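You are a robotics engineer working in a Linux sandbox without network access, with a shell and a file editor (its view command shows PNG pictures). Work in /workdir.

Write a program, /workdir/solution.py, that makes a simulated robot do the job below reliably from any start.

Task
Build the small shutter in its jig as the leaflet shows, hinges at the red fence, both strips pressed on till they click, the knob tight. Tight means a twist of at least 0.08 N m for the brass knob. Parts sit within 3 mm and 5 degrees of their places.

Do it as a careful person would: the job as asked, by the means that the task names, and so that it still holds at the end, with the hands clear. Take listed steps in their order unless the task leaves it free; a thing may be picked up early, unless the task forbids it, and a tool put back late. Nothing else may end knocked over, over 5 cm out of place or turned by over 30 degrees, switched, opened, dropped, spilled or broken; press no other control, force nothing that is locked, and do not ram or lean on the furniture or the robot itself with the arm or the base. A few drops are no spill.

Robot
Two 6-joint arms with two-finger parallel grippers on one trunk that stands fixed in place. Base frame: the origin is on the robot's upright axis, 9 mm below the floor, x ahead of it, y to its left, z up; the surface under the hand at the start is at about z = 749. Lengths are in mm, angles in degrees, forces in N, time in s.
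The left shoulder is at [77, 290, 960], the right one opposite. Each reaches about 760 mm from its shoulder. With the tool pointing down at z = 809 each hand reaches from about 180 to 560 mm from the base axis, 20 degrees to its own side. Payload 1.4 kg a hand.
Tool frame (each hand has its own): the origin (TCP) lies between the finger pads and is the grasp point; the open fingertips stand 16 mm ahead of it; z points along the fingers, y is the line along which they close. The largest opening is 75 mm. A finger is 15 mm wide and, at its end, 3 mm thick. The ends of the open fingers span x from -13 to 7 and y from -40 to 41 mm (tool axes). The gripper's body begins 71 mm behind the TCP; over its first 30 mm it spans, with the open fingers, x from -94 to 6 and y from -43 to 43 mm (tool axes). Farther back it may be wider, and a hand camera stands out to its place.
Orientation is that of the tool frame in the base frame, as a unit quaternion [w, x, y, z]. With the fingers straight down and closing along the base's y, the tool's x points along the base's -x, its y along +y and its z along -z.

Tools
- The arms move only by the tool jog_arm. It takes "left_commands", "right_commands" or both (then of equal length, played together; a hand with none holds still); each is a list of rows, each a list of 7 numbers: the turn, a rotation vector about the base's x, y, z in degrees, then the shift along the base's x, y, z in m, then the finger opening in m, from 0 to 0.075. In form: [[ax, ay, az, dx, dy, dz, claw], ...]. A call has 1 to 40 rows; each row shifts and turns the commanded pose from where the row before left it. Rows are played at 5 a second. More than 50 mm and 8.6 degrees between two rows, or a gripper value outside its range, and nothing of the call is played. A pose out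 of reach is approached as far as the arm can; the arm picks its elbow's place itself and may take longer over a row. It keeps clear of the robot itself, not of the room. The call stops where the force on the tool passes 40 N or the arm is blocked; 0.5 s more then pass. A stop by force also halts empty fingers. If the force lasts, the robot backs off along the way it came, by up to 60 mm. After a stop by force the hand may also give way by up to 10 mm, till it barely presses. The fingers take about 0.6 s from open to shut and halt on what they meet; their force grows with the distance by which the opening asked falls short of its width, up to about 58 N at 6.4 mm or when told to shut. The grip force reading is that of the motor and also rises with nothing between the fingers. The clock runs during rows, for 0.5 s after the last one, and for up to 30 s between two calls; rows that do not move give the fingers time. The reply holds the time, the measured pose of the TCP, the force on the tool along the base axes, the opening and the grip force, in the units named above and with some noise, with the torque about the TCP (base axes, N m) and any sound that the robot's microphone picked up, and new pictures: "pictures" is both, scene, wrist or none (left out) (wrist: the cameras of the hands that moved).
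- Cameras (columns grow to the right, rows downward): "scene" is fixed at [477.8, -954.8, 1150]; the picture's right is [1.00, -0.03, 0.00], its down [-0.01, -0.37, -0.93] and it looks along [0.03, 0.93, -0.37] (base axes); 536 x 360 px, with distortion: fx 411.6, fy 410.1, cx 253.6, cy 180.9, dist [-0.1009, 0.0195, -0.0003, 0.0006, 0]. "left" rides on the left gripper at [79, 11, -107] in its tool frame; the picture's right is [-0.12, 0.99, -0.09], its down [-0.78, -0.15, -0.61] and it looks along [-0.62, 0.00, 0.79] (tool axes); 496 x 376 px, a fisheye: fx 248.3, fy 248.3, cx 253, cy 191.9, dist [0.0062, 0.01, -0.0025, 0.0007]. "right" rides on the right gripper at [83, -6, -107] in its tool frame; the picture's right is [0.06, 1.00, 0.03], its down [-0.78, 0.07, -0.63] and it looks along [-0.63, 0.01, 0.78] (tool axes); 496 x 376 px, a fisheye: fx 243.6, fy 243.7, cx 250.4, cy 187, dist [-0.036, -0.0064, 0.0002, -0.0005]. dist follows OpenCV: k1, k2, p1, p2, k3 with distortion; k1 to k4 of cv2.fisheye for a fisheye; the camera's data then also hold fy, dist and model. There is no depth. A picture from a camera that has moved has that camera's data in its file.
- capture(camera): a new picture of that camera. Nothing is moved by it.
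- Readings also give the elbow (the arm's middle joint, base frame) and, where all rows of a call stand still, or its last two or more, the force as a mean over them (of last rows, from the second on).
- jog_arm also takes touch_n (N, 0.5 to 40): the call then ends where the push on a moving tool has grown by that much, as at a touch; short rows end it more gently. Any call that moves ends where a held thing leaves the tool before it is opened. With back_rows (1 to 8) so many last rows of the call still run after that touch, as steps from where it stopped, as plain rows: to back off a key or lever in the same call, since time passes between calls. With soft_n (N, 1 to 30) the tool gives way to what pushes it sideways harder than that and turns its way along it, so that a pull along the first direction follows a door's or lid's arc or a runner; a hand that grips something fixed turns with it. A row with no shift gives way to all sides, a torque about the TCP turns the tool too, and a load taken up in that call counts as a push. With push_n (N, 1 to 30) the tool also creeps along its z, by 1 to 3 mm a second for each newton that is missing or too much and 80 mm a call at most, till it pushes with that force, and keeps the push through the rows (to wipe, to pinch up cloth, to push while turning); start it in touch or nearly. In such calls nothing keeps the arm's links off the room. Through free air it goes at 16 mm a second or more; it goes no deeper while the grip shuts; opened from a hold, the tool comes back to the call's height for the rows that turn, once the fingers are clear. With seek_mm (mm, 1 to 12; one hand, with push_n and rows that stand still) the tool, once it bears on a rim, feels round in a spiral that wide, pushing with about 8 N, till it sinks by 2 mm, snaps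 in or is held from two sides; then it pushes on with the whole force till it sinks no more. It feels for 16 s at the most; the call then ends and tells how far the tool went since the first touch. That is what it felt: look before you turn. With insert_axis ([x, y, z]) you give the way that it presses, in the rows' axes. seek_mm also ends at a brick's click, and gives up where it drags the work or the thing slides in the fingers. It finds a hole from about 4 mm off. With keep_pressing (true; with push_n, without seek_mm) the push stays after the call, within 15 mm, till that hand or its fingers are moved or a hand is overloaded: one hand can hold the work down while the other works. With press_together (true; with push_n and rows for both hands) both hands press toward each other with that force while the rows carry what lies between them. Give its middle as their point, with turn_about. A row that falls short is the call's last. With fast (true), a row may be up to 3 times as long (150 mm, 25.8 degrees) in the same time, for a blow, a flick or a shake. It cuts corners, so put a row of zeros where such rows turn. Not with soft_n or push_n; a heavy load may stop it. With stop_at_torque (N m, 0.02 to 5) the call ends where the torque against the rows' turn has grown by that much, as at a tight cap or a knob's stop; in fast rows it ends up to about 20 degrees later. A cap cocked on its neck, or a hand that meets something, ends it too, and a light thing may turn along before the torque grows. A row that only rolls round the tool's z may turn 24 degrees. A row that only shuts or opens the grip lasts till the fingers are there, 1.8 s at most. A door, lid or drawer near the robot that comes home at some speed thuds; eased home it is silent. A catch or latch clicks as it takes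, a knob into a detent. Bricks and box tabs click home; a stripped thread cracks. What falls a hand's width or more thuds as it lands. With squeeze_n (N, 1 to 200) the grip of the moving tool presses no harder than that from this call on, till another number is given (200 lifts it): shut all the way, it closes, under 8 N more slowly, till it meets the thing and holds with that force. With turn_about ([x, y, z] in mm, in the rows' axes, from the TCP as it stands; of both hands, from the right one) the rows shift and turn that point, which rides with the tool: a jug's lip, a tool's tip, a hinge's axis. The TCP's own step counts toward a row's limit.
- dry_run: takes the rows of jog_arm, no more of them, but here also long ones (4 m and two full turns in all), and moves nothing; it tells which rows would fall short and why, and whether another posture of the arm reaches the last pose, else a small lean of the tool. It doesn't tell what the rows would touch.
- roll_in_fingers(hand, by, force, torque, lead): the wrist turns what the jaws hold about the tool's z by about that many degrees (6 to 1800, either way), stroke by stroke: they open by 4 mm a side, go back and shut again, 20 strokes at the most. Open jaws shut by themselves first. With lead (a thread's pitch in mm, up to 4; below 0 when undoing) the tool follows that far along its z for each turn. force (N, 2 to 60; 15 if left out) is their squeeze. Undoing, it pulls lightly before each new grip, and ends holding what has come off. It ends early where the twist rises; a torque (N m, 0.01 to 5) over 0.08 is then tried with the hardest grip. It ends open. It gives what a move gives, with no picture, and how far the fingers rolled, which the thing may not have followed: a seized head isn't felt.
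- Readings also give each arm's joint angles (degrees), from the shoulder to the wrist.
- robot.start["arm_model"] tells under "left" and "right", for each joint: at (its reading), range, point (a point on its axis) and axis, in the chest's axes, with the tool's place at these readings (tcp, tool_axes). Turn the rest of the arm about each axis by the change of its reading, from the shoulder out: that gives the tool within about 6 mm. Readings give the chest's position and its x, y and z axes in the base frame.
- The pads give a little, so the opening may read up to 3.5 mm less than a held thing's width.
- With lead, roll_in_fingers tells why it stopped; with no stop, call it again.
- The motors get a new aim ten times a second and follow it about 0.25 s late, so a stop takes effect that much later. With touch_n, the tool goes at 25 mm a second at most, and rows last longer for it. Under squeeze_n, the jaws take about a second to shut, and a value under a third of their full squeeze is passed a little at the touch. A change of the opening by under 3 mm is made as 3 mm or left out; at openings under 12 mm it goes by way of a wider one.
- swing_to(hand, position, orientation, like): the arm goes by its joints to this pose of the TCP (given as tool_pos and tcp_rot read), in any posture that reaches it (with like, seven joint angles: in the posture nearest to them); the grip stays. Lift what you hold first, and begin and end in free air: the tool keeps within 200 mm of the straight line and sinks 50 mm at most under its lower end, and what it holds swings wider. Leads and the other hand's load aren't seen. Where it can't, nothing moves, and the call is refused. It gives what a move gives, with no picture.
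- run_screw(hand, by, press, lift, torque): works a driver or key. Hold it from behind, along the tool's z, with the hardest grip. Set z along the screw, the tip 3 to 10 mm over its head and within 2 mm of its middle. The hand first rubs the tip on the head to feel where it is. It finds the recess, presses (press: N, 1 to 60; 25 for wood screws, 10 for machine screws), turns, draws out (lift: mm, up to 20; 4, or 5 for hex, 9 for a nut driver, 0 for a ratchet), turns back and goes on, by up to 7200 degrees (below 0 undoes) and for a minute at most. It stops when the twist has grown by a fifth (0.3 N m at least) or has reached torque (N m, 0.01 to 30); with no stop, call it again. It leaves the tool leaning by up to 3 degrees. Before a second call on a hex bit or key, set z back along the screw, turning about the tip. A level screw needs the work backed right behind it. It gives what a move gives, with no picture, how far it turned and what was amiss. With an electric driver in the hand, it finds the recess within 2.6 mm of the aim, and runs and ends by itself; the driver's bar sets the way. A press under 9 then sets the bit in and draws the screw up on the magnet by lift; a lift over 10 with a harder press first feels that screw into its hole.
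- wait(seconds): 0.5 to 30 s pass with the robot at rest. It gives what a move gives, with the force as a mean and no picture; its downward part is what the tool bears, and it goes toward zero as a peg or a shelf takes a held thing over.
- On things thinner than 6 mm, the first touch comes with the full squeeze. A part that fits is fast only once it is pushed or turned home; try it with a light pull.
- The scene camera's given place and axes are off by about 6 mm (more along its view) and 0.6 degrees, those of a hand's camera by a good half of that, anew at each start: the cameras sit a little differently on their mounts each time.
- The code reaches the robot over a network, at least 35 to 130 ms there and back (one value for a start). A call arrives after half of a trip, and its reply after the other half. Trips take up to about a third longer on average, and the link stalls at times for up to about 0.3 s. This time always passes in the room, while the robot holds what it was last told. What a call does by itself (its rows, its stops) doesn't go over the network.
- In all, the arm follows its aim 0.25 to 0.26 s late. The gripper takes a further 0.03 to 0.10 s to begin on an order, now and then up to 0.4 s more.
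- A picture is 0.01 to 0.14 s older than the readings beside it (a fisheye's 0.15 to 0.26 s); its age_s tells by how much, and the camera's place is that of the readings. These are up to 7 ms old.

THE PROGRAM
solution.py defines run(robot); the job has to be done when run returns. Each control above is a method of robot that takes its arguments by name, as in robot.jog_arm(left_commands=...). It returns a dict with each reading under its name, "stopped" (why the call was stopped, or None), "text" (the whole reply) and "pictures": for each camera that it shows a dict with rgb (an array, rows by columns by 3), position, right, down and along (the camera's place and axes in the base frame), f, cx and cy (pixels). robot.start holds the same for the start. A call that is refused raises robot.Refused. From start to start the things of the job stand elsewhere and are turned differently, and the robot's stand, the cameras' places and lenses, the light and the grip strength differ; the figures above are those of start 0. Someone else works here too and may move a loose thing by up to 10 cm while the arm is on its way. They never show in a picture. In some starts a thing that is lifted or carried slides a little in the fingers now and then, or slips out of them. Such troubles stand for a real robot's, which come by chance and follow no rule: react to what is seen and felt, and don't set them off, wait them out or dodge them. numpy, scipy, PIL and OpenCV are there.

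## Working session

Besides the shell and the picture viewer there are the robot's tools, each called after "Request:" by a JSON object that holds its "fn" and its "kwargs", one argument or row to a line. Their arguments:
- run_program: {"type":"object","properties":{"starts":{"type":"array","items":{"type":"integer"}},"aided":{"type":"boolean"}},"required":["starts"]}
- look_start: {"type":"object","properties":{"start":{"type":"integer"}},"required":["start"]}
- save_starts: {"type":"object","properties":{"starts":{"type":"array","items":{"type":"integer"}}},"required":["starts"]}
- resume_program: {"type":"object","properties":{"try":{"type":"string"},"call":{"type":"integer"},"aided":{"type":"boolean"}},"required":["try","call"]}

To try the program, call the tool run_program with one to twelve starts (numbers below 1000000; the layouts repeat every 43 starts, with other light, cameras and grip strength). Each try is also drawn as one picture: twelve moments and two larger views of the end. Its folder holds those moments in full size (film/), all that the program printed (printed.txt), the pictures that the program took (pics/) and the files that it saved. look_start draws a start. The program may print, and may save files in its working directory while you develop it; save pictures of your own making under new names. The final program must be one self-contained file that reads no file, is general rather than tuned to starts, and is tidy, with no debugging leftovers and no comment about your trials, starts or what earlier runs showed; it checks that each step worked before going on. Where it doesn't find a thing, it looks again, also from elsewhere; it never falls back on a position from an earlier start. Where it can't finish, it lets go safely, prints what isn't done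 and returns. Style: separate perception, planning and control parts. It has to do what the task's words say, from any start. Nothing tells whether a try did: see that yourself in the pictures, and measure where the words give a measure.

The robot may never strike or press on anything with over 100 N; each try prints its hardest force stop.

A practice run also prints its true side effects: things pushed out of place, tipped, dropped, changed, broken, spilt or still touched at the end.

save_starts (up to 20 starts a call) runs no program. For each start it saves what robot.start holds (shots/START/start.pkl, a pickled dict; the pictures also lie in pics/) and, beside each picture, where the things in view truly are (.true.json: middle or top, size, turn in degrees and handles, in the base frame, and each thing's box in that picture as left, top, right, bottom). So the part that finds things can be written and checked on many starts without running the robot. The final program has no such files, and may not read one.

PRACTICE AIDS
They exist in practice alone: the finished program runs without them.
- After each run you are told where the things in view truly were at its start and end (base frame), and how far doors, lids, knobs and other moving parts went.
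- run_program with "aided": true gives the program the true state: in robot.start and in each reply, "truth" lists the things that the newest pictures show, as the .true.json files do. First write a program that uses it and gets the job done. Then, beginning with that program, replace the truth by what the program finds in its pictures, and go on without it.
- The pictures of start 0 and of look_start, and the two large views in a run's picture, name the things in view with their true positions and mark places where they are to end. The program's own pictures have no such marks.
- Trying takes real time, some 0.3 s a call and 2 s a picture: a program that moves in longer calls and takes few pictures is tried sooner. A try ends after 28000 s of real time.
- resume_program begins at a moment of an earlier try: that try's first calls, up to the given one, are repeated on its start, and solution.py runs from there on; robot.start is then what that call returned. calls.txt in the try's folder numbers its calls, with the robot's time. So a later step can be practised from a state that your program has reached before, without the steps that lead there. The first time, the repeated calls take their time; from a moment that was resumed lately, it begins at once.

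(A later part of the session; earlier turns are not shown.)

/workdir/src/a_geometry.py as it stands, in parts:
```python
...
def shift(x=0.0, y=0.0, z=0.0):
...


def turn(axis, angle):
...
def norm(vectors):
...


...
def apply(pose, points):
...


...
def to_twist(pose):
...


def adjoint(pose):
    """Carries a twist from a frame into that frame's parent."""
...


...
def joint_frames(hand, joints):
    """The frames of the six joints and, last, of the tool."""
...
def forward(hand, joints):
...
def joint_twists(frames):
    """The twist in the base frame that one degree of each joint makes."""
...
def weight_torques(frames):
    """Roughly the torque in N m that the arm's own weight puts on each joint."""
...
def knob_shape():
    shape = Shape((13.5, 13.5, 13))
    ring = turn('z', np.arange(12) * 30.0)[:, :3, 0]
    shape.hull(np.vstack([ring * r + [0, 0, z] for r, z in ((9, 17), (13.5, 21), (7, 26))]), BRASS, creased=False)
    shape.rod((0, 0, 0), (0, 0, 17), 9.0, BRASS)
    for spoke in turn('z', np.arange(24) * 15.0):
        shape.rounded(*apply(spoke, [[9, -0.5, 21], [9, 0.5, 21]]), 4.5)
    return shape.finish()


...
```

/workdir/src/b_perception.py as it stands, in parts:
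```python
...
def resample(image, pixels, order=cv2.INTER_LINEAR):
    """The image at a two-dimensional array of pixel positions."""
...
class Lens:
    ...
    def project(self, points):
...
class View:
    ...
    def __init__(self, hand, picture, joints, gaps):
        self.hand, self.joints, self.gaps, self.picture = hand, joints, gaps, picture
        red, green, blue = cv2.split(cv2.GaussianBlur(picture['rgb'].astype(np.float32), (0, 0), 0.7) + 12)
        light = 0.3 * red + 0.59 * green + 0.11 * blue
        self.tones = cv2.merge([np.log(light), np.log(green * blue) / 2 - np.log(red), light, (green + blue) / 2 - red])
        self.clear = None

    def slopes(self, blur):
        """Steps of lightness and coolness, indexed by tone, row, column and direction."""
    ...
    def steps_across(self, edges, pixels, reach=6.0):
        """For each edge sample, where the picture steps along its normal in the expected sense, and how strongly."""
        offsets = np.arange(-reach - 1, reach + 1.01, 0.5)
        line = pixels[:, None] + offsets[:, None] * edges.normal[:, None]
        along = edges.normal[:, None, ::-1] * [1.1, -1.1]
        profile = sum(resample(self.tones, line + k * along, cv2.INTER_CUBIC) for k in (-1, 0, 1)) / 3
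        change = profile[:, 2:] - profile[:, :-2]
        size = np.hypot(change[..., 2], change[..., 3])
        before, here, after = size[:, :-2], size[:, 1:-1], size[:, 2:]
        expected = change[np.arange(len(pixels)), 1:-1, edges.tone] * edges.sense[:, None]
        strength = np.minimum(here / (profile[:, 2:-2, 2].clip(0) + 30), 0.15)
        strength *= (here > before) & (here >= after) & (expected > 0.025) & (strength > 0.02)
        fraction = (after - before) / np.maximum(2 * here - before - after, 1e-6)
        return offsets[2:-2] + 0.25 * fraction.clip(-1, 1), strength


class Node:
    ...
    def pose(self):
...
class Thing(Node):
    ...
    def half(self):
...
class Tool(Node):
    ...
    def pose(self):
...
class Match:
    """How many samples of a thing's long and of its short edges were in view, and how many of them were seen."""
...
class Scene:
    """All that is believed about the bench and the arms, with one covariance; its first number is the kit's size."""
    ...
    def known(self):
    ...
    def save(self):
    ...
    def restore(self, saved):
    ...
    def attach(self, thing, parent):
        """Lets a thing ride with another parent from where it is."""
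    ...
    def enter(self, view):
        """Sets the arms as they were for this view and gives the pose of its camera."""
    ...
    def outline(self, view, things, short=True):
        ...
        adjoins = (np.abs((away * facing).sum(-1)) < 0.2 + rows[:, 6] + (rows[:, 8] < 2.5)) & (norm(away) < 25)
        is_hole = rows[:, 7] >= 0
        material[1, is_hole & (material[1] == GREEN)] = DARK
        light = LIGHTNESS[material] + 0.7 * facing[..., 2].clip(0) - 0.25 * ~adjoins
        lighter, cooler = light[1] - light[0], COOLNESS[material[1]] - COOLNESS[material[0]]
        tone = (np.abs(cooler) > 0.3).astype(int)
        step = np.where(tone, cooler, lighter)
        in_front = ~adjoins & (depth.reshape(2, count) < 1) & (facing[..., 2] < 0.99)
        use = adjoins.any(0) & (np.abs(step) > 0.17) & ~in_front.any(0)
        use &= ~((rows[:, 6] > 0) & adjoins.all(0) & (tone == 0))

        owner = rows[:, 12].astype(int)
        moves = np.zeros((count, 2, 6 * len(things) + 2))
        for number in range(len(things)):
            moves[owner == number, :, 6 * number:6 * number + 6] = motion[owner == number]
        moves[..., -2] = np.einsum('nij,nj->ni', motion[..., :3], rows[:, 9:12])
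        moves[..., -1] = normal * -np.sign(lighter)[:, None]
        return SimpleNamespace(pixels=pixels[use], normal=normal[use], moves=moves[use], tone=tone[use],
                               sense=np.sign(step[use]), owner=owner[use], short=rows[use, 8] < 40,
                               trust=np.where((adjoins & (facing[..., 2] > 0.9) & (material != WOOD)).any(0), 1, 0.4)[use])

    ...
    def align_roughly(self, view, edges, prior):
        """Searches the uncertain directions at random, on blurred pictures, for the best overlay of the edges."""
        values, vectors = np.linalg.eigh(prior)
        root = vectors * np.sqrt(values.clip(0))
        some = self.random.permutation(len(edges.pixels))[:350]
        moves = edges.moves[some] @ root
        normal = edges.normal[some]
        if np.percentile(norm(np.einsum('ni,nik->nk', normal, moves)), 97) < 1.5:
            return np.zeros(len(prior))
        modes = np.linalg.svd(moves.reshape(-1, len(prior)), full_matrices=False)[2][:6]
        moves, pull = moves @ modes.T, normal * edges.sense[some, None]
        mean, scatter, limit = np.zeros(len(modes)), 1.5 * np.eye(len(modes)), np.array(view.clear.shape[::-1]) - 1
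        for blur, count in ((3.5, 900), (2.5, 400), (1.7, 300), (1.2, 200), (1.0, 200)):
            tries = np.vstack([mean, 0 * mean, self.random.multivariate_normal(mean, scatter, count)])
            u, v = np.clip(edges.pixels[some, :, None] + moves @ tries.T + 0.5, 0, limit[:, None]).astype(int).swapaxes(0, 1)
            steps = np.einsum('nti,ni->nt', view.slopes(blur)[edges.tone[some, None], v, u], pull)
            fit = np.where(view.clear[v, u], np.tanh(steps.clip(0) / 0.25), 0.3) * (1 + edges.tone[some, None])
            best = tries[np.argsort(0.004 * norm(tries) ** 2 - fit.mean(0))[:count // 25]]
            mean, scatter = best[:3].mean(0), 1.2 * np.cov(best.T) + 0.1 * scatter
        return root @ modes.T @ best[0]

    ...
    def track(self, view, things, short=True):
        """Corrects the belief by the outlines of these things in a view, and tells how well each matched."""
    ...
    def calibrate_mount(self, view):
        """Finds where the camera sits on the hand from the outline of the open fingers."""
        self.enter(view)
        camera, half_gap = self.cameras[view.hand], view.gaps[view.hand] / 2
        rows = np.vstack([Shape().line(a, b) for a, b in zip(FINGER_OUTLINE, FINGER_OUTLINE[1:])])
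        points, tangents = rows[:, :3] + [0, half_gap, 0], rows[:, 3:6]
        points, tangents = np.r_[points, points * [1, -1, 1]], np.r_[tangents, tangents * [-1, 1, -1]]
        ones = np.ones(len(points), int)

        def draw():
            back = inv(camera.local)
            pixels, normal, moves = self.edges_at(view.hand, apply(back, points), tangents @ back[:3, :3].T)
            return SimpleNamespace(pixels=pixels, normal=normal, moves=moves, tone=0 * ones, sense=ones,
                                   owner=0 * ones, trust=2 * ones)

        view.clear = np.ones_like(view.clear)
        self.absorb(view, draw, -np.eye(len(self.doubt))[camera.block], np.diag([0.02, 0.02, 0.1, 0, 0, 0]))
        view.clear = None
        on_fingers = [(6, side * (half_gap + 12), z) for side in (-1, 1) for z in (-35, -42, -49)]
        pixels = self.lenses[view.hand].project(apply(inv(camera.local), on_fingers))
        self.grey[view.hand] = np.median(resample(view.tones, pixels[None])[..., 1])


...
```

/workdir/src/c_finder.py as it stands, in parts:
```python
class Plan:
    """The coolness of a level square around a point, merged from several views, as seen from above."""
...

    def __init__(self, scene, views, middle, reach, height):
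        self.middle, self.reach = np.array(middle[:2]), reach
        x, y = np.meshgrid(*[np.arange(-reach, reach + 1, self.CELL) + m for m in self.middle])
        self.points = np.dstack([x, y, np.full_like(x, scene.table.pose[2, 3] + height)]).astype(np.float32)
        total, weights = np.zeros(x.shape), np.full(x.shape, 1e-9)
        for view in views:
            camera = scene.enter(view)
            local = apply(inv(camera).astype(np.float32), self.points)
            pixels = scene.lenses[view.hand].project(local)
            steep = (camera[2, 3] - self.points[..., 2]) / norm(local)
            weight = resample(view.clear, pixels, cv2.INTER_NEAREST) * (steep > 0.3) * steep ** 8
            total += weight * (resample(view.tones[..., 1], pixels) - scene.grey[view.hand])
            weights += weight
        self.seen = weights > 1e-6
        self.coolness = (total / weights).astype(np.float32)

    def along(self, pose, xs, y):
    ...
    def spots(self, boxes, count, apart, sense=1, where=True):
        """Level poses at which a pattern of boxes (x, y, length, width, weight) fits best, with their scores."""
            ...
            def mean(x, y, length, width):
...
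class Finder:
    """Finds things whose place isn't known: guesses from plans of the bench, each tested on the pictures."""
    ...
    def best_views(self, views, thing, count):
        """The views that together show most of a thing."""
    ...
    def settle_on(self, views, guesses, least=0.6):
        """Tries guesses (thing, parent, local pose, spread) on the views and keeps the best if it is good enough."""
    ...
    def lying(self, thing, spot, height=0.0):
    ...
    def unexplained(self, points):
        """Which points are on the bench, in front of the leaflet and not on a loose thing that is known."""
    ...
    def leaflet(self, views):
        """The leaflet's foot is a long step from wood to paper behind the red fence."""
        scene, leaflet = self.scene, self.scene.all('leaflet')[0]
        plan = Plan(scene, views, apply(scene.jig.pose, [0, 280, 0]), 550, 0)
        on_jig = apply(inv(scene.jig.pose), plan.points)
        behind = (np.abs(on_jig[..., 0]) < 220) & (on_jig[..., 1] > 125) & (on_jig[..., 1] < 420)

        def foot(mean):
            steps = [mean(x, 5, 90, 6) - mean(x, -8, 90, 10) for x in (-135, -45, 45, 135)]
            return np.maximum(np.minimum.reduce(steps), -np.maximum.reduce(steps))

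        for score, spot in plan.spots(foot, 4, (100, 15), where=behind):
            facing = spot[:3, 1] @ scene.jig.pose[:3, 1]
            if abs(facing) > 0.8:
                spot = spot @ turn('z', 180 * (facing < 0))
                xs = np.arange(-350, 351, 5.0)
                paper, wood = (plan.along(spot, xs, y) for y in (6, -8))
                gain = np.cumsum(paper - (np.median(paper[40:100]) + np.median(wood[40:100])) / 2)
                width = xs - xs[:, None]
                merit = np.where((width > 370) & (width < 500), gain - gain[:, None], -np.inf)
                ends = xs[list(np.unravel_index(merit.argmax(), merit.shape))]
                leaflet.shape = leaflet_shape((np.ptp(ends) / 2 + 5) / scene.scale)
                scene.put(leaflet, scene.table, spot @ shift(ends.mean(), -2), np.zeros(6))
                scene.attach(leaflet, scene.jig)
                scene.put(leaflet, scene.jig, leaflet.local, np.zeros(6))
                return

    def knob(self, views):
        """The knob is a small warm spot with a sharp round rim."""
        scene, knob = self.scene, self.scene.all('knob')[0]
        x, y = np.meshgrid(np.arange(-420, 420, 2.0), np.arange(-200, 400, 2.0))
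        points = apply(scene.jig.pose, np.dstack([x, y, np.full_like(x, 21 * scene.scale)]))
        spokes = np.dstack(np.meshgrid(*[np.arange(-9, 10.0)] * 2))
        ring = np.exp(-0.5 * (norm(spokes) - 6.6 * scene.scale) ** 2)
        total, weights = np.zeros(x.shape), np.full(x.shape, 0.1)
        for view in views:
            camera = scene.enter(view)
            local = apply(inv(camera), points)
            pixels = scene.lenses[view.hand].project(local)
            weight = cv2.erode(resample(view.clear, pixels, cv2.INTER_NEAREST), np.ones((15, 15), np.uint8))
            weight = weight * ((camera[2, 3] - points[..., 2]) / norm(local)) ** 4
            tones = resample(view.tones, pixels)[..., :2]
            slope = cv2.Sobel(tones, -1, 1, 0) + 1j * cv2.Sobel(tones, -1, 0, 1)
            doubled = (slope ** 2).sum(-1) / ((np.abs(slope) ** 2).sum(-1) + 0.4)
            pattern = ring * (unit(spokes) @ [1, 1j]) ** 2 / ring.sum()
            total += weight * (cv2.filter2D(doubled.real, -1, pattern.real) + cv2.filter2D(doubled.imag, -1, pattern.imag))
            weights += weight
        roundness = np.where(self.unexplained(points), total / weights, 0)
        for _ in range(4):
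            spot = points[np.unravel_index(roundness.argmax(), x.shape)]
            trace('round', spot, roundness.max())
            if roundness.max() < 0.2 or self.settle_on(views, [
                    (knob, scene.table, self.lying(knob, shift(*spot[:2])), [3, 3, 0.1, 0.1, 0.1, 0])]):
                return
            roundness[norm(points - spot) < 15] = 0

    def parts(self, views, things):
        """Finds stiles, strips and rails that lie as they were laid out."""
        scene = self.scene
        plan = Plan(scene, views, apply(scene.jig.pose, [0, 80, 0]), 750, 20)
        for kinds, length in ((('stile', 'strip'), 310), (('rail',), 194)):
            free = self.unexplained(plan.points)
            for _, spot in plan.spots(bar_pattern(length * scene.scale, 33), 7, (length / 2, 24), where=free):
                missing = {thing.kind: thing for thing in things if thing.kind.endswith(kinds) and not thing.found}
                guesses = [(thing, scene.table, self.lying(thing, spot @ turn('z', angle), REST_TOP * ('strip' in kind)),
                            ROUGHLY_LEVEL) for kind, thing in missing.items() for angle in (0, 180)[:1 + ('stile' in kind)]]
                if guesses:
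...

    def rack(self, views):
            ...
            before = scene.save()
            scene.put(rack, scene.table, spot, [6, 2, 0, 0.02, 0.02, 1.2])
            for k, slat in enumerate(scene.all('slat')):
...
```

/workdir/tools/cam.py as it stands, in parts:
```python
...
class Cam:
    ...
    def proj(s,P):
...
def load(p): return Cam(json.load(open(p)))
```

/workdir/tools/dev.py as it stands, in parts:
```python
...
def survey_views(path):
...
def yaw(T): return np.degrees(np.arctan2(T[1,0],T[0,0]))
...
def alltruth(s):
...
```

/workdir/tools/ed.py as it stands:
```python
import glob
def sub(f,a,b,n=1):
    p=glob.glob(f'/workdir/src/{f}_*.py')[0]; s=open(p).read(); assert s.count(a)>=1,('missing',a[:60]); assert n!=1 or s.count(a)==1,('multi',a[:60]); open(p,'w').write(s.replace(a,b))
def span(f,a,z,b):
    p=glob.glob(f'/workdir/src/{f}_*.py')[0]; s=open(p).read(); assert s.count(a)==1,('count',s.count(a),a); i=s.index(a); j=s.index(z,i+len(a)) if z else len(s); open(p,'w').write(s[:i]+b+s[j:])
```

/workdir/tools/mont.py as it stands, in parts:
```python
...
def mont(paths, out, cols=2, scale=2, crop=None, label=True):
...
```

View /workdir/view/a.png

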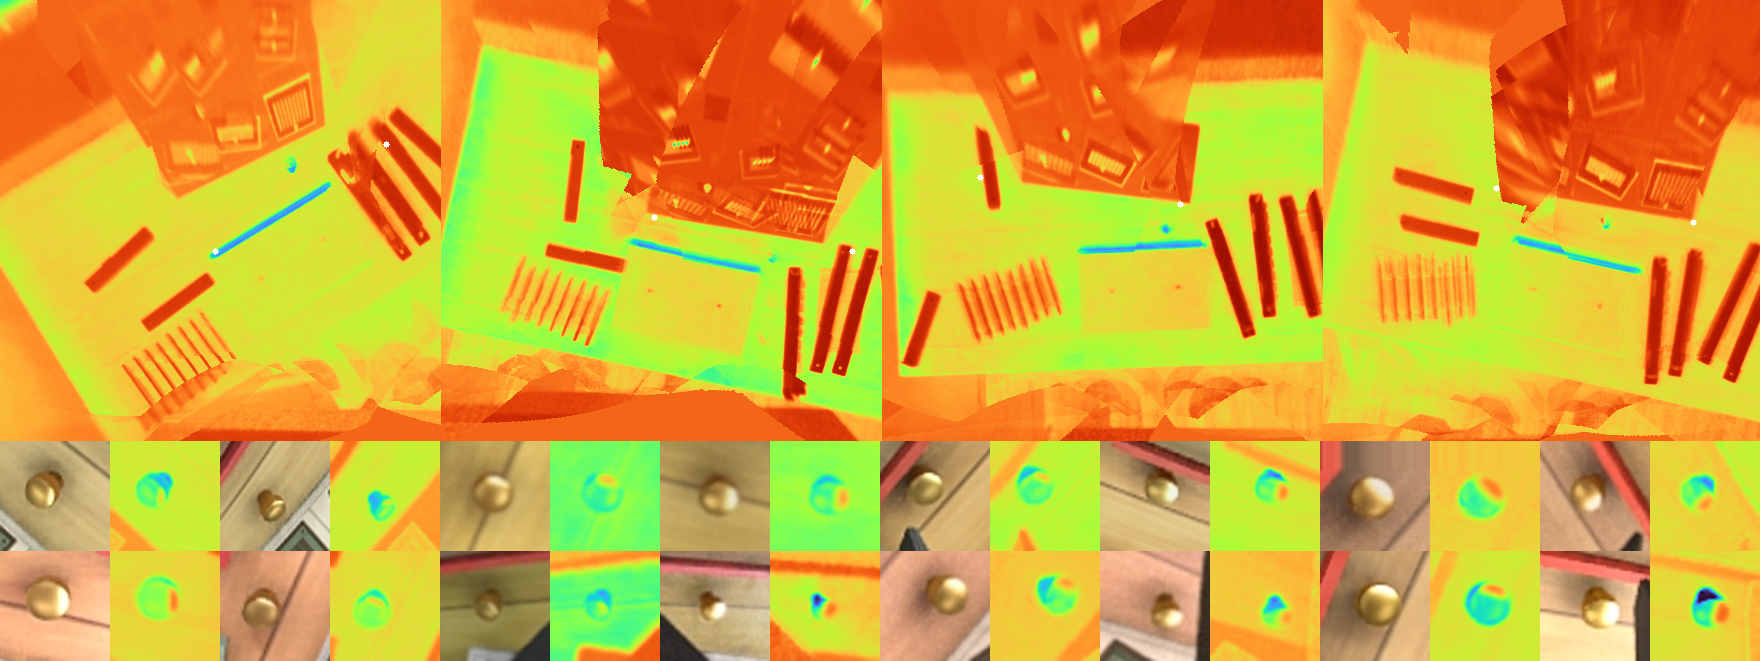

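View /workdir/view/b.png

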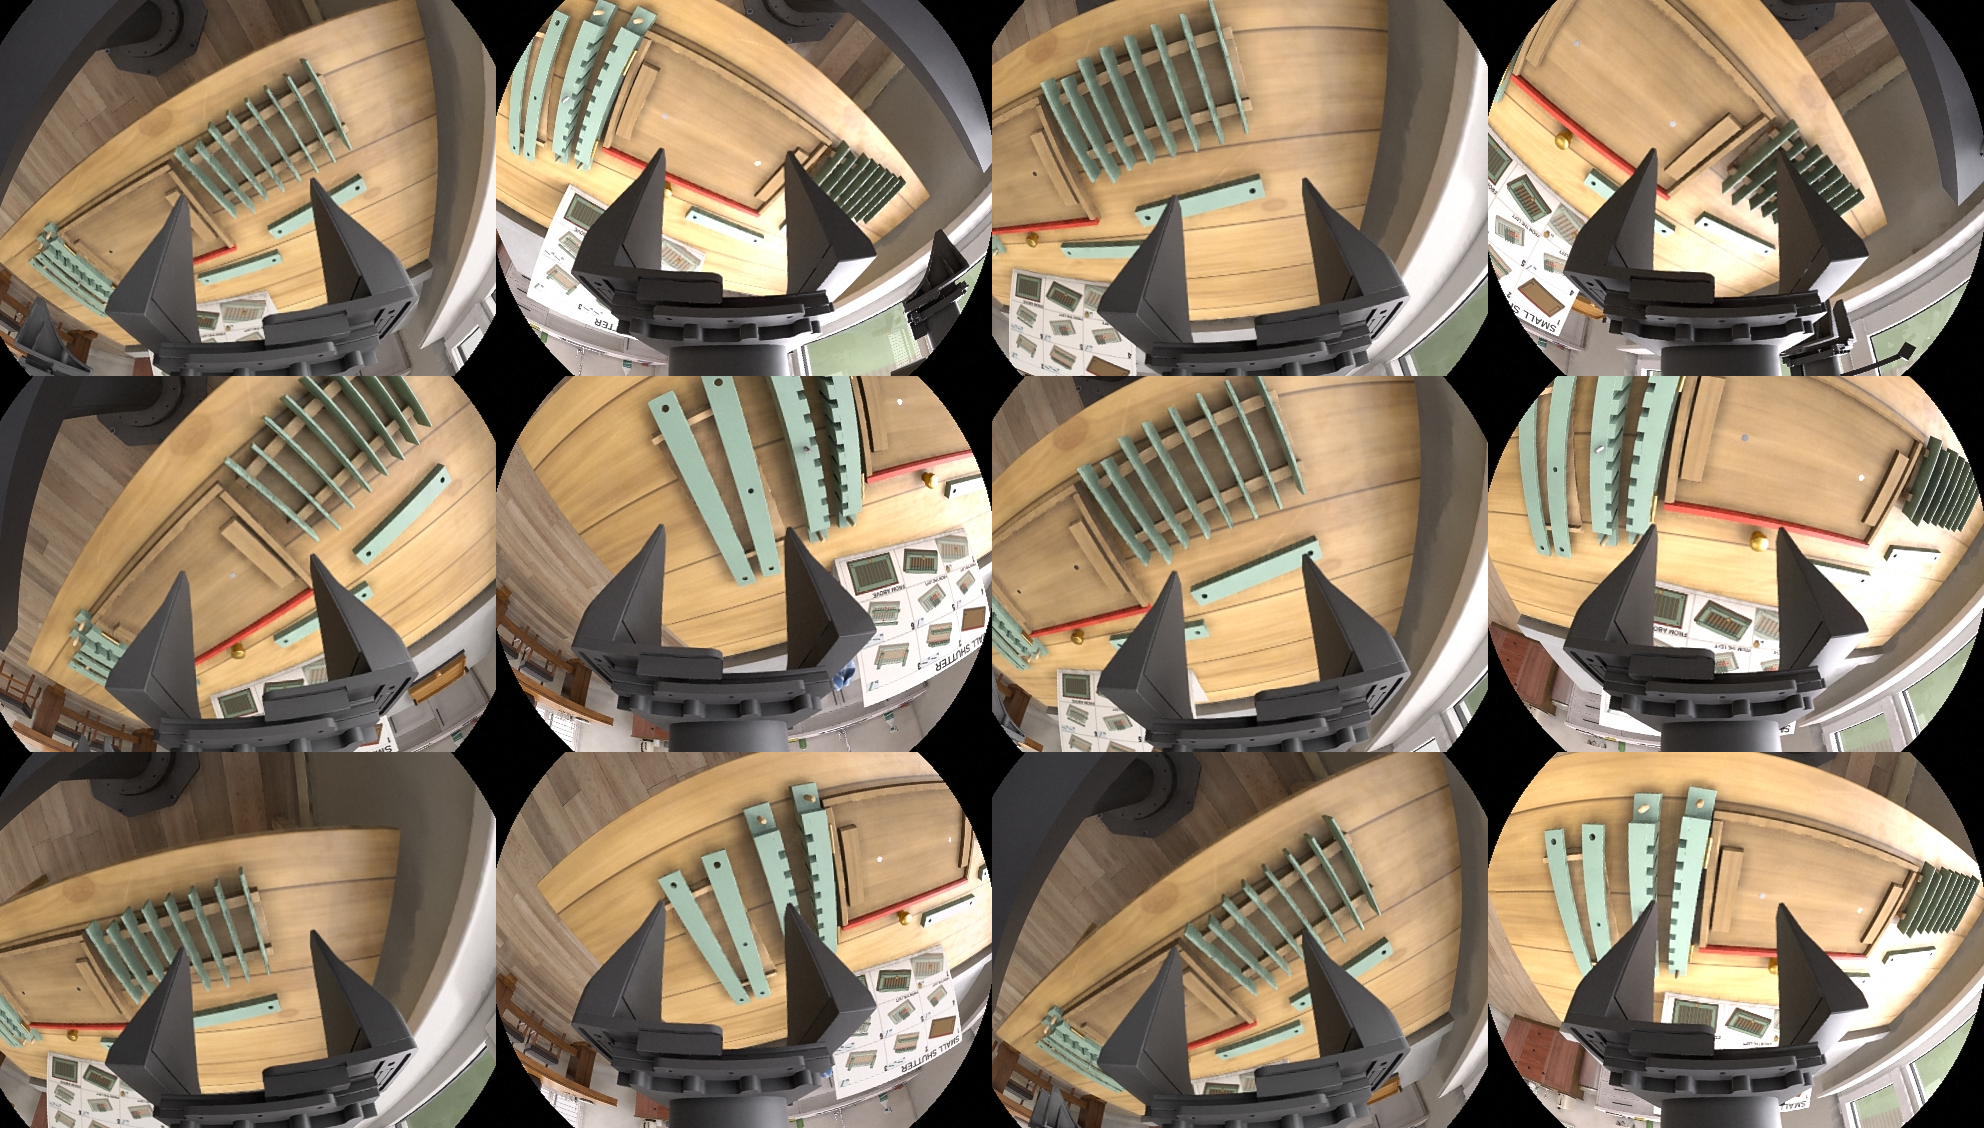

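```bash
cd /workdir && cat > /tmp/e.py <<'E'
exec(open('/workdir/tools/ed.py').read())
sub('b',"""        self.clear = None

    def slopes""","""        self.blueness = np.log(blue / green)
        self.clear = None

    def slopes""")
sub('c','middle, reach, height):','middle, reach, height, tone=lambda view: view.tones[..., 1]):')
sub('c','(resample(view.tones[..., 1], pixels) - scene.grey[view.hand])','(resample(tone(view), pixels) - np.median(resample(tone(view), scene.grey[view.hand][None])))')
sub('b',"""        pixels = self.lenses[view.hand].project(apply(inv(camera.local), on_fingers))
        self.grey[view.hand] = np.median(resample(view.tones, pixels[None])[..., 1])
""","""        self.grey[view.hand] = self.lenses[view.hand].project(apply(inv(camera.local), on_fingers))
""")
sub('b',"[(6, side * (half_gap + 12), z) for side in (-1, 1) for z in (-35, -42, -49)]","[(6, y, z) for y in range(-30, 31, 10) for z in (-74, -78, -82)]")
span('c','    def knob(self','    def parts(','''    def knob(self, views):
        """The knob is a small spot that is yellower than the wood around it."""
        scene, knob = self.scene, self.scene.all('knob')[0]
        plan = Plan(scene, views, apply(scene.jig.pose, [0, 100, 0]), 450, 18, lambda view: view.blueness)
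        free = self.unexplained(plan.points) & plan.seen
        blue = np.where(plan.seen, plan.coolness, 9).clip(None, np.percentile(plan.coolness[free], 50))
        disc = cv2.getStructuringElement(cv2.MORPH_ELLIPSE, (17, 17))
        yellow = free * cv2.GaussianBlur(cv2.morphologyEx(blue, cv2.MORPH_BLACKHAT, disc), (0, 0), 2.5)
        for _ in range(3):
            spot = plan.points[np.unravel_index(yellow.argmax(), yellow.shape)]
            trace('round', spot, yellow.max())
            guess = knob, scene.table, self.lying(knob, shift(*spot[:2])), [4, 4, 0.1, 0.1, 0.1, 0]
            if yellow.max() < 0.04 or self.settle_on(views, [guess]):
                return
            yellow[norm(plan.points - spot) < 25] = 0

''')
span('c','        def foot(mean):','                width = xs','''        plan.coolness = plan.coolness.clip(np.percentile(plan.coolness[behind], 15), None)

        def foot(mean):
            steps = np.sort([mean(x, 6, 90, 8) - mean(x, -8, 90, 10) for x in (-135, -45, 45, 135)], 0)
            return np.maximum(steps[:3].mean(0), -steps[1:].mean(0))

        for score, spot in plan.spots(foot, 4, (100, 15), where=behind):
            facing = spot[:3, 1] @ scene.jig.pose[:3, 1]
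            spot = spot @ turn('z', 180 * (facing < 0))
            xs = np.arange(-350, 351, 5.0)
            step = plan.along(spot, xs, 6) - plan.along(spot, xs, -7)
            usual = np.median(step[40:100])
            if abs(facing) > 0.8 and usual > 0.05:
                gain = np.cumsum(step.clip(0, 0.7 * usual) - 0.3 * usual)
''')
sub('c',"[6, 2, 0, 0.02, 0.02, 1.2]","[6, 5, 0, 0.02, 0.02, 1.5]")
sub('c',"""                scene.put(leaflet, scene.table, spot @ shift(ends.mean(), -2), np.zeros(6))
                scene.attach(leaflet, scene.jig)
                scene.put(leaflet, scene.jig, leaflet.local, np.zeros(6))
""","""                scene.put(leaflet, scene.jig, inv(scene.jig.local) @ spot @ shift(ends.mean(), -2), np.zeros(6))
""")
# metal edges have no fixed sense
sub('b',"""        use = adjoins.any(0) & (np.abs(step) > 0.17) & ~in_front.any(0)
""","""        shiny = (material == BRASS).sum(0) == 1
        use = adjoins.any(0) & ((np.abs(step) > 0.17) | shiny) & ~in_front.any(0) & (material != BRASS).any(0)
        tone[shiny], step[shiny] = 0, 0
""")
sub('b',"adjoins.all(0) & (tone == 0))","adjoins.all(0) & (material[0] == material[1]))")
sub('b',"(expected > 0.025)","((expected > 0.025) | (edges.sense[:, None] == 0))")
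sub('b',"moves, pull = moves @ modes.T, normal * edges.sense[some, None]","moves, sense = moves @ modes.T, edges.sense[some, None]")
sub('b',"v, u], pull)\n","v, u], normal)\n            steps = np.where(sense, steps * sense, np.abs(steps))\n")
sub('b',"sense=np.sign(step[use])","sense=np.sign(step[use])")
sub('a',"((9, 17), (13.5, 21), (7, 26))","((9, 16.6), (12.6, 18.5), (13.6, 21), (12.6, 23.5), (9, 25.4), (3, 26))")
E
python /tmp/e.py; cat > /tmp/sv.py <<'E'
exec(open('/workdir/tools/dev.py').read())
ims=[];out={}
def trace(*a):
    if a[0]=='round' or a[1]=='knob' or (a[1]=='slat' and a[4]<.55): print('    ',*[np.round(x,2) if not isinstance(x,str) else x for x in a])
for s in (2,4,15,17,18,22,29,30):
    st,V=survey_views(f'runs/010_start{s}/log.pkl'); sc=Scene(st); F=Finder(sc); t0=time.time()
    for v in V[:6]: sc.calibrate_mount(v)
    F.jig(V[:6])
    for v in F.best_views(V,sc.jig,10): sc.track(v,[sc.jig])
    F.leaflet(V); F.parts(V,sc.all('stile','strip','rail'))
    for v in V: sc.track(v,[t for t in sc.known() if t.kind!='leaflet'])
    F.rack(V)
    F.knob(V); L=sc.all('leaflet')[0]
    T=alltruth(s); print(s,'missing',{t.kind for t in sc.things if not t.found},round(time.time()-t0,1),[(t['size'][0],t['centre'],t['yaw']) for t in T if 'leaflet' in t['name'] or 'knob' in t['name']], round(L.half[0]*2),apply(L.pose,[0,.458*L.half[0],0]), round(yaw(L.pose)))
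    out[s]=(sc,V)
pickle.dump(out,open('/tmp/sv.pkl','wb'))
E
time python /tmp/sv.py
```

```text
     guess slat [206.81 495.88 748.3 ] [42.   25.33 27.   11.56] 0.53 5.84
     guess slat [188.08 520.68 748.31] [14.    4.86 19.    6.95] 0.36 -3.04
     guess slat [328.33 354.19 749.04] [105.     3.98  39.     0.  ] 0.03 -60.82
     guess slat [206.58 495.83 748.24] [40.   22.51 27.   11.08] 0.5 3.44
     guess slat [187.8  520.63 748.25] [14.    4.47 19.    6.97] 0.35 -3.4
     guess slat [207.08 495.7  748.79] [56.   39.17 33.    9.62] 0.55 8.74
     guess slat [188.56 520.69 748.78] [36.   26.55 35.   12.19] 0.55 6.79
     guess slat [155.46 573.35 748.65] [51.   0.  24.   3.8] 0.05 -29.95
     round [709.3  182.64 747.01] 0.3
     guess knob [707.85 180.41 742.23] [ 0.   0.  75.  47.6] 0.63 13.85
2 missing {'rest', 'rack', 'slat'} 11.8 [(28.0, [715.0, 194.0, 744.0], 165.0), (406.0, [812.0, 337.0, 859.0], -63.0)] 425 [822.61 333.08 728.87] -63
     round [ 509.55 -252.26  759.98] 0.14
     guess knob [ 506.06 -254.94  754.45] [ 0.    0.   68.   31.23] 0.46 0.63
     round [ 212.05 -234.76  759.98] 0.13
     guess knob [ 212.05 -234.76  754.55] [ 0.    0.   75.    4.29] 0.06 -29.46
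     round [ 209.55 -209.76  759.98] 0.13
     guess knob [ 209.55 -209.76  754.55] [ 0.    0.   74.    6.95] 0.09 -26.35
4 missing {'rest', 'knob'} 10.1 [(26.0, [523.0, -252.0, 754.0], -44.0), (389.0, [700.0, -198.0, 864.0], -87.0)] 411 [ 700.65 -191.24  741.99] -87
     round [ 588.53 -263.03  757.01] 0.22
     guess knob [ 588.17 -264.93  751.96] [ 0.    0.   72.   39.19] 0.54 6.79
     round [636.03 -13.03 757.01] 0.09
     guess knob [631.37 -11.16 751.65] [ 0.    0.   47.   22.43] 0.48 1.28
     round [ 621.03 -380.53  757.01] 0.08
     guess knob [ 615.85 -378.48  751.62] [ 0.    0.   61.   27.55] 0.45 0.1
15 missing {'rest', 'cross rail', 'knob'} 10.3 [(27.0, [608.0, -264.0, 750.0], 141.0)] 407 [ 814.4  -260.26  739.04] -110
     round [499.9  -96.09 757.85] 0.29
     guess knob [502.65 -92.78 752.52] [ 0.    0.   68.   48.68] 0.72 18.08
17 missing {'rest'} 9.7 [(26.0, [506.0, -88.0, 752.0], -97.0), (445.0, [707.0, -181.0, 880.0], -99.0)] 459 [ 707.87 -188.2   739.92] -100
     round [ 461.38 -342.31  764.75] 0.24
     guess knob [ 461.86 -345.41  759.96] [ 0.    0.   66.   30.27] 0.46 0.57
     round [ 258.88 -427.31  764.75] 0.08
     guess knob [ 257.88 -430.84  759.89] [ 0.    0.   67.   24.07] 0.36 -6.08
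     round [238.88 155.19 764.75] 0.08
     guess knob [238.88 155.19 759.8 ] [ 0.    0.   69.   14.94] 0.22 -16.11
18 missing {'rest', 'knob'} 10.0 [(27.0, [472.0, -335.0, 762.0], -1.0), (445.0, [644.0, -256.0, 889.0], -99.0)] 468 [ 643.68 -258.51  746.75] -100
     round [607.69 -10.86 757.1 ] 0.26
     guess knob [605.02 -12.06 751.46] [ 0.    0.   77.   41.79] 0.54 7.14
     round [ 512.69 -293.36  757.1 ] 0.15
     guess knob [ 511.2  -292.01  751.53] [ 0.    0.   70.   24.44] 0.35 -7.06
     round [ 577.69 -280.86  757.1 ] 0.15
     guess knob [ 579.54 -273.47  751.57] [ 0.    0.   70.   34.46] 0.49 2.96
22 missing {'rest', 'knob'} 9.6 [(26.0, [621.0, 3.0, 747.0], -44.0)] 446 [811.45 137.97 739.1 ] -98
     guess slat [489.94 370.02 768.6 ] [75.   36.76 34.   11.19] 0.44 -1.1
     guess slat [487.57 400.18 768.58] [62.   33.4  40.   10.35] 0.43 -2.15
     round [ 654.25 -153.57  766.83] 0.36
     guess knob [ 647.58 -154.22  761.57] [ 0.    0.   72.   43.55] 0.6 11.15
29 missing {'rest'} 9.3 [(27.0, [661.0, -162.0, 762.0], 138.0)] 449 [ 812.07 -168.5   748.59] -100
     round [ 561.   -194.69  763.34] 0.38
     guess knob [ 555.71 -197.64  758.39] [ 0.    0.   72.   38.31] 0.53 5.91
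     round [ 586.   -192.19  763.34] 0.12
     guess knob [ 573.4  -191.26  758.06] [ 0.    0.   71.   57.88] 0.82 25.93
30 missing {'rest'} 9.3 [(28.0, [569.0, -194.0, 761.0], 71.0)] 394 [ 798.3  -249.39  744.79] -107
real	1m21.675s
user	1m25.265s
sys	0m4.116s
```

```bash
cd /workdir && cat > /tmp/a.py <<'E'
exec(open('/workdir/tools/dev.py').read())
out=pickle.load(open('/tmp/sv.pkl','rb')); D={}
def trace(*a): print('    ',*[np.round(x,2) if not isinstance(x,str) else x for x in a])
sc,V=out[15]; Finder(sc).parts(V,sc.all('rail'))
for s,(sc,V) in out.items():
    T=alltruth(s); things=[t for t in sc.known() if t.kind not in('leaflet','knob')]
    # free the cameras, anchor the map on the truth
    z=np.mean([t['foot_top_z'][0] for t in T if 'rail' in t['name'] or 'stile' in t['name']])
    for n in sc.nodes:
        if not isinstance(n,Thing): sc.doubt[n.block]=0; sc.doubt[:,n.block]=0
    sc.table.local=shift(z=z); A=[];B=[]
    for t in things:
        if t.kind.endswith(('strip','rail','slat','studded stile')):
            A.append(t.pose[:2,3]); B.append(min([u['centre'][:2] for u in T if t.kind in u['name']],key=lambda c:norm(c-t.pose[:2,3])))
    A=np.array(A)@[1,1j];B=np.array(B)@[1,1j]; k=np.vdot(A-A.mean(),B-B.mean())/np.sum(abs(A-A.mean())**2); f=lambda p:(complex(*p)-A.mean())*k+B.mean()
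    print(s,'scale',round(abs(k),4),'rot',round(np.degrees(np.angle(k)),2),'res',np.abs((A-A.mean())*k+B.mean()-B).max().round(1))
    sc.scale*=abs(k)
    for t in sc.known():
        L=t.local.copy()
        if t.parent is sc.table: p=f(L[:2,3]); L=turn('z',np.degrees(np.angle(k)))@L; L[:2,3]=p.real,p.imag
        else: L[:3,3]*=abs(k)
        t.local=L
    sc.doubt[:]=0
    for v in V:
        sv=sc.save(); sc.enter(v); c=sc.cameras[v.hand]; M=c.local.copy()
        sc.doubt[c.block,c.block]=np.diag([6,6,6,.8,.8,.8])**2; m=sum(sc.track(v,things).values(),Match())
        if m.share>.6 and m.total>250:
            e=to_twist(inv(forward(v.hand,v.joints[v.hand])@M)@c.pose)
            D.setdefault(s,[]).append((v.hand,v.joints[v.hand],M,e,sc.doubt[c.block,c.block].copy(),v.joints[OTHER[v.hand]]))
        sc.restore(sv)
    print('  ',len(D[s]),np.sqrt(np.median([np.diag(d[4]) for d in D[s]],0)))
pickle.dump(D,open('/workdir/camerr.pkl','wb'))
E
python /tmp/a.py; cat > /tmp/b.py <<'E'
exec(open('/workdir/tools/dev.py').read())
from scipy.linalg import block_diag
from scipy.optimize import minimize
D=pickle.load(open('/workdir/camerr.pkl','rb')); S=[]
for s in D:
  for h in HANDS:
    cols={}; y=[]; R=[]; JJ=[]
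    for hh,q,M,e,C,qo in D[s]:
        if hh!=h: continue
        fr=joint_frames(h,q); A=adjoint(inv(fr[6]@M)); J=A@joint_twists(fr); g=weight_torques(fr); c={}
        for j in range(6): c[f'off{j}']=J[:,j]; c[f'gain{j}']=J[:,j]*(q[j]-[0,30,90,60,0,0][j])/57.3
        for j in range(1,5): c[f'sag{j}']=J[:,j]*g[j]
        for j in range(6): c[f'base{j}']=(A@adjoint(fr[0]))[:,j]; c[f'mount{j}']=np.eye(6)[j]
        c['L1']=(A@adjoint(fr[2]))[:,2]; c['L2']=(A@adjoint(fr[3]))[:,2]; c['tw1']=(A@adjoint(fr[1]))[:,3]; c['tw3']=(A@adjoint(fr[3]))[:,5]
        for k in c: cols.setdefault(k,[]).append(c[k])
        y.append(e); R.append(C); JJ.append(J)
    S.append((np.array([np.hstack(c) for c in cols.values()]).T,np.hstack(y),block_diag(*R),[block_diag(*[np.outer(J[:,j],J[:,j]) for J in JJ]) for j in range(6)],s,h))
names=list(cols)+[f'play{j}' for j in range(6)]+['R']; n=len(cols)
def f(x):
    v=np.exp(2*x); L=0; G=np.zeros(len(x))
    for B,y,R,P,*_ in S:
        K=(B*v[:n])@B.T+sum(p*w for p,w in zip(P,v[n:]))+R*v[-1]; Ki=inv(K); a=Ki@y; L+=.5*(y@a+np.linalg.slogdet(K)[1]); W=Ki-np.outer(a,a)
        G+=v*np.r_[np.einsum('ik,ij,jk->k',B,W,B),[(W*p).sum() for p in P+[R]]]
    return L,G
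r=minimize(f,np.log(np.full(len(names),.3)),jac=True,method='L-BFGS-B',bounds=[(-6,3)]*len(names)); print(r.fun,{k:round(float(np.exp(x)),2) for k,x in zip(names,r.x)})
v=np.exp(2*r.x); ix=[i for i in range(n) if v[i]>.03**2]; print([names[i] for i in ix])
for B,y,R,P,s,h in S:
    K=(B*v[:n])@B.T+sum(p*w for p,w in zip(P,v[n:]))+R*v[-1]; print(f'{s:2}',h[0],(v[:n]*(B.T@np.linalg.solve(K,y)))[ix])
E
python /tmp/b.py
```

```text
     guess cross rail [733.52 179.19 747.21] [234.   222.92 116.    90.99] 0.9 156.41
2 scale 0.9959 rot 0.77 res 0.7
   16 [1.33 1.53 1.05 0.26 0.2  0.16]
4 scale 1.0008 rot -0.41 res 1.4
   16 [0.94 0.96 0.72 0.23 0.18 0.17]
15 scale 1.0137 rot 0.33 res 5.3
   16 [1.02 1.16 0.79 0.21 0.17 0.16]
17 scale 1.0005 rot 0.5 res 0.9
   16 [0.83 1.05 0.67 0.23 0.15 0.15]
18 scale 0.9966 rot 0.64 res 0.9
   16 [0.93 1.05 0.74 0.25 0.17 0.16]
22 scale 1.0042 rot 0.38 res 0.8
   16 [0.99 1.09 0.73 0.24 0.17 0.16]
29 scale 0.9987 rot -1.1 res 13.1
   16 [0.94 1.12 0.72 0.22 0.16 0.15]
30 scale 0.995 rot -0.18 res 1.3
   16 [0.83 0.93 0.68 0.21 0.15 0.15]
70.85072711822016 {'off0': 0.32, 'gain0': 0.16, 'off1': 0.85, 'gain1': 0.0, 'off2': 0.0, 'gain2': 0.0, 'off3': 1.36, 'gain3': 0.0, 'off4': 1.31, 'gain4': 4.89, 'off5': 1.65, 'gain5': 0.0, 'sag1': 0.02, 'sag2': 0.11, 'sag3': 0.0, 'sag4': 0.0, 'base0': 6.42, 'mount0': 0.21, 'base1': 1.95, 'mount1': 0.0, 'base2': 0.01, 'mount2': 0.0, 'base3': 0.18, 'mount3': 0.09, 'base4': 1.14, 'mount4': 0.0, 'base5': 0.32, 'mount5': 0.07, 'L1': 2.13, 'L2': 0.01, 'tw1': 0.74, 'tw3': 0.0, 'play0': 0.04, 'play1': 0.0, 'play2': 0.0, 'play3': 0.0, 'play4': 0.0, 'play5': 0.0, 'R': 1.06}
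['off0', 'gain0', 'off1', 'off3', 'off4', 'gain4', 'off5', 'sag2', 'base0', 'mount0', 'base1', 'base3', 'mount3', 'base4', 'base5', 'mount5', 'L1', 'tw1']
 2 l [-0.19 -0.14  0.31 -2.12 -1.34 -1.2   2.    0.05 -7.74  0.   -2.21 -0.05 -0.07 -1.02 -0.19 -0.01 -0.52 -0.03]
 2 r [-0.18 -0.11  0.69  1.22 -0.87 -1.21 -2.14  0.02  6.    0.09 -0.36 -0.04 -0.1  -0.99 -0.18 -0.01 -0.14  0.04]
 4 l [ 0.25 -0.16  0.26  0.81  2.29 -1.13  2.82  0.08  4.98  0.03  1.8   0.16 -0.07 -0.43  0.25 -0.03  0.14 -1.15]
 4 r [-0.2  -0.06  1.05 -0.76 -0.96  0.28  1.38  0.06 -1.94  0.09 -1.98 -0.05 -0.12 -1.54 -0.2   0.   -0.08 -0.16]
15 l [ -0.34  -0.07   0.79  -1.9    0.46  -0.49  -1.19  -0.23 -15.92  -0.1    2.35   0.17   0.01   0.14  -0.34   0.02   6.91   1.98]
15 r [ 0.2  -0.28  0.84  2.35 -0.42  2.84 -1.97  0.01  3.26 -0.02 -1.29 -0.43  0.02 -0.71  0.2  -0.01  3.75  0.18]
17 l [-0.1  -0.1   0.29 -1.39 -0.61  0.67 -0.35  0.04 -5.22  0.07 -0.91  0.09  0.01 -0.72 -0.1  -0.02 -0.04 -0.02]
17 r [ 0.14 -0.01  1.49  0.11  1.24  4.61 -1.83  0.09  1.36  0.12  3.03  0.12 -0.1  -1.93  0.14 -0.03 -0.14 -0.5 ]
18 l [-0.3  -0.06  0.31  0.22 -1.97 -0.18 -1.56 -0.02  0.06  0.14 -1.75 -0.07  0.02 -0.43 -0.3   0.02  0.27  0.3 ]
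18 r [-0.34 -0.09  1.2   1.99 -2.4   0.58 -0.19  0.15 10.99  0.11 -2.18 -0.1  -0.04 -1.63 -0.34 -0.   -0.38 -0.03]
22 l [ 0.17 -0.06  0.43 -1.57  1.03  0.23 -2.77  0.04 -5.24  0.07  2.34  0.03  0.03 -0.86  0.17 -0.01  0.31 -0.35]
22 r [-0.07 -0.02  0.88  0.04 -0.31  1.73  0.3   0.03  0.84  0.04 -0.39  0.04 -0.08 -1.13 -0.07 -0.03 -0.82 -0.32]
29 l [-0.02 -0.07  0.37  1.25 -0.47  0.5  -0.37  0.07  6.15  0.   -0.14  0.09 -0.   -0.61 -0.02  0.01 -0.12 -0.48]
29 r [-0.16 -0.07  0.78 -1.65 -0.8   1.46  0.01  0.09 -5.92  0.06  0.38 -0.15 -0.08 -1.5  -0.16 -0.03 -0.06 -0.2 ]
30 l [-0.16 -0.18  1.11  0.02 -1.24  0.18  1.37  0.03  0.88  0.05 -2.72  0.03 -0.05 -1.44 -0.16  0.    0.08 -0.3 ]
30 r [-0.24 -0.06  0.55 -0.04 -0.93 -1.46  1.9   0.18  2.92  0.09 -1.22 -0.04 -0.08 -1.28 -0.24 -0.04 -0.34 -0.23]
```

```bash
cd /workdir && cat > /tmp/a.py <<'E'
exec(open('/workdir/tools/dev.py').read())
from cam import Cam
out=pickle.load(open('/tmp/sv.pkl','rb')); ims=[]
for s in (22,4):
    sc,V=out[s]; st=pickle.load(open(f'runs/010_start{s}/log.pkl','rb'))[0][1]
    for p in (st['pictures']['scene'],V[4].picture):
        c=Cam(p); im=cv2.resize(p['rgb'][...,::-1],None,fx=1.6,fy=1.6)
        for (x,z),col in {(-620,0):(0,0,255),(-700,60):(0,255,0),(-700,120):(255,0,0),(-800,60):(0,255,255),(-800,120):(255,0,255)}.items():
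            for u in c.proj(apply(sc.jig.pose,[(x,y,z) for y in range(-150,500,25)])): cv2.circle(im,np.int32(u*1.6),2,col,-1)
        ims.append(im)
mont(ims,'view/a.png',2,1)
E
python /tmp/a.py
```

```text
(no output)
```

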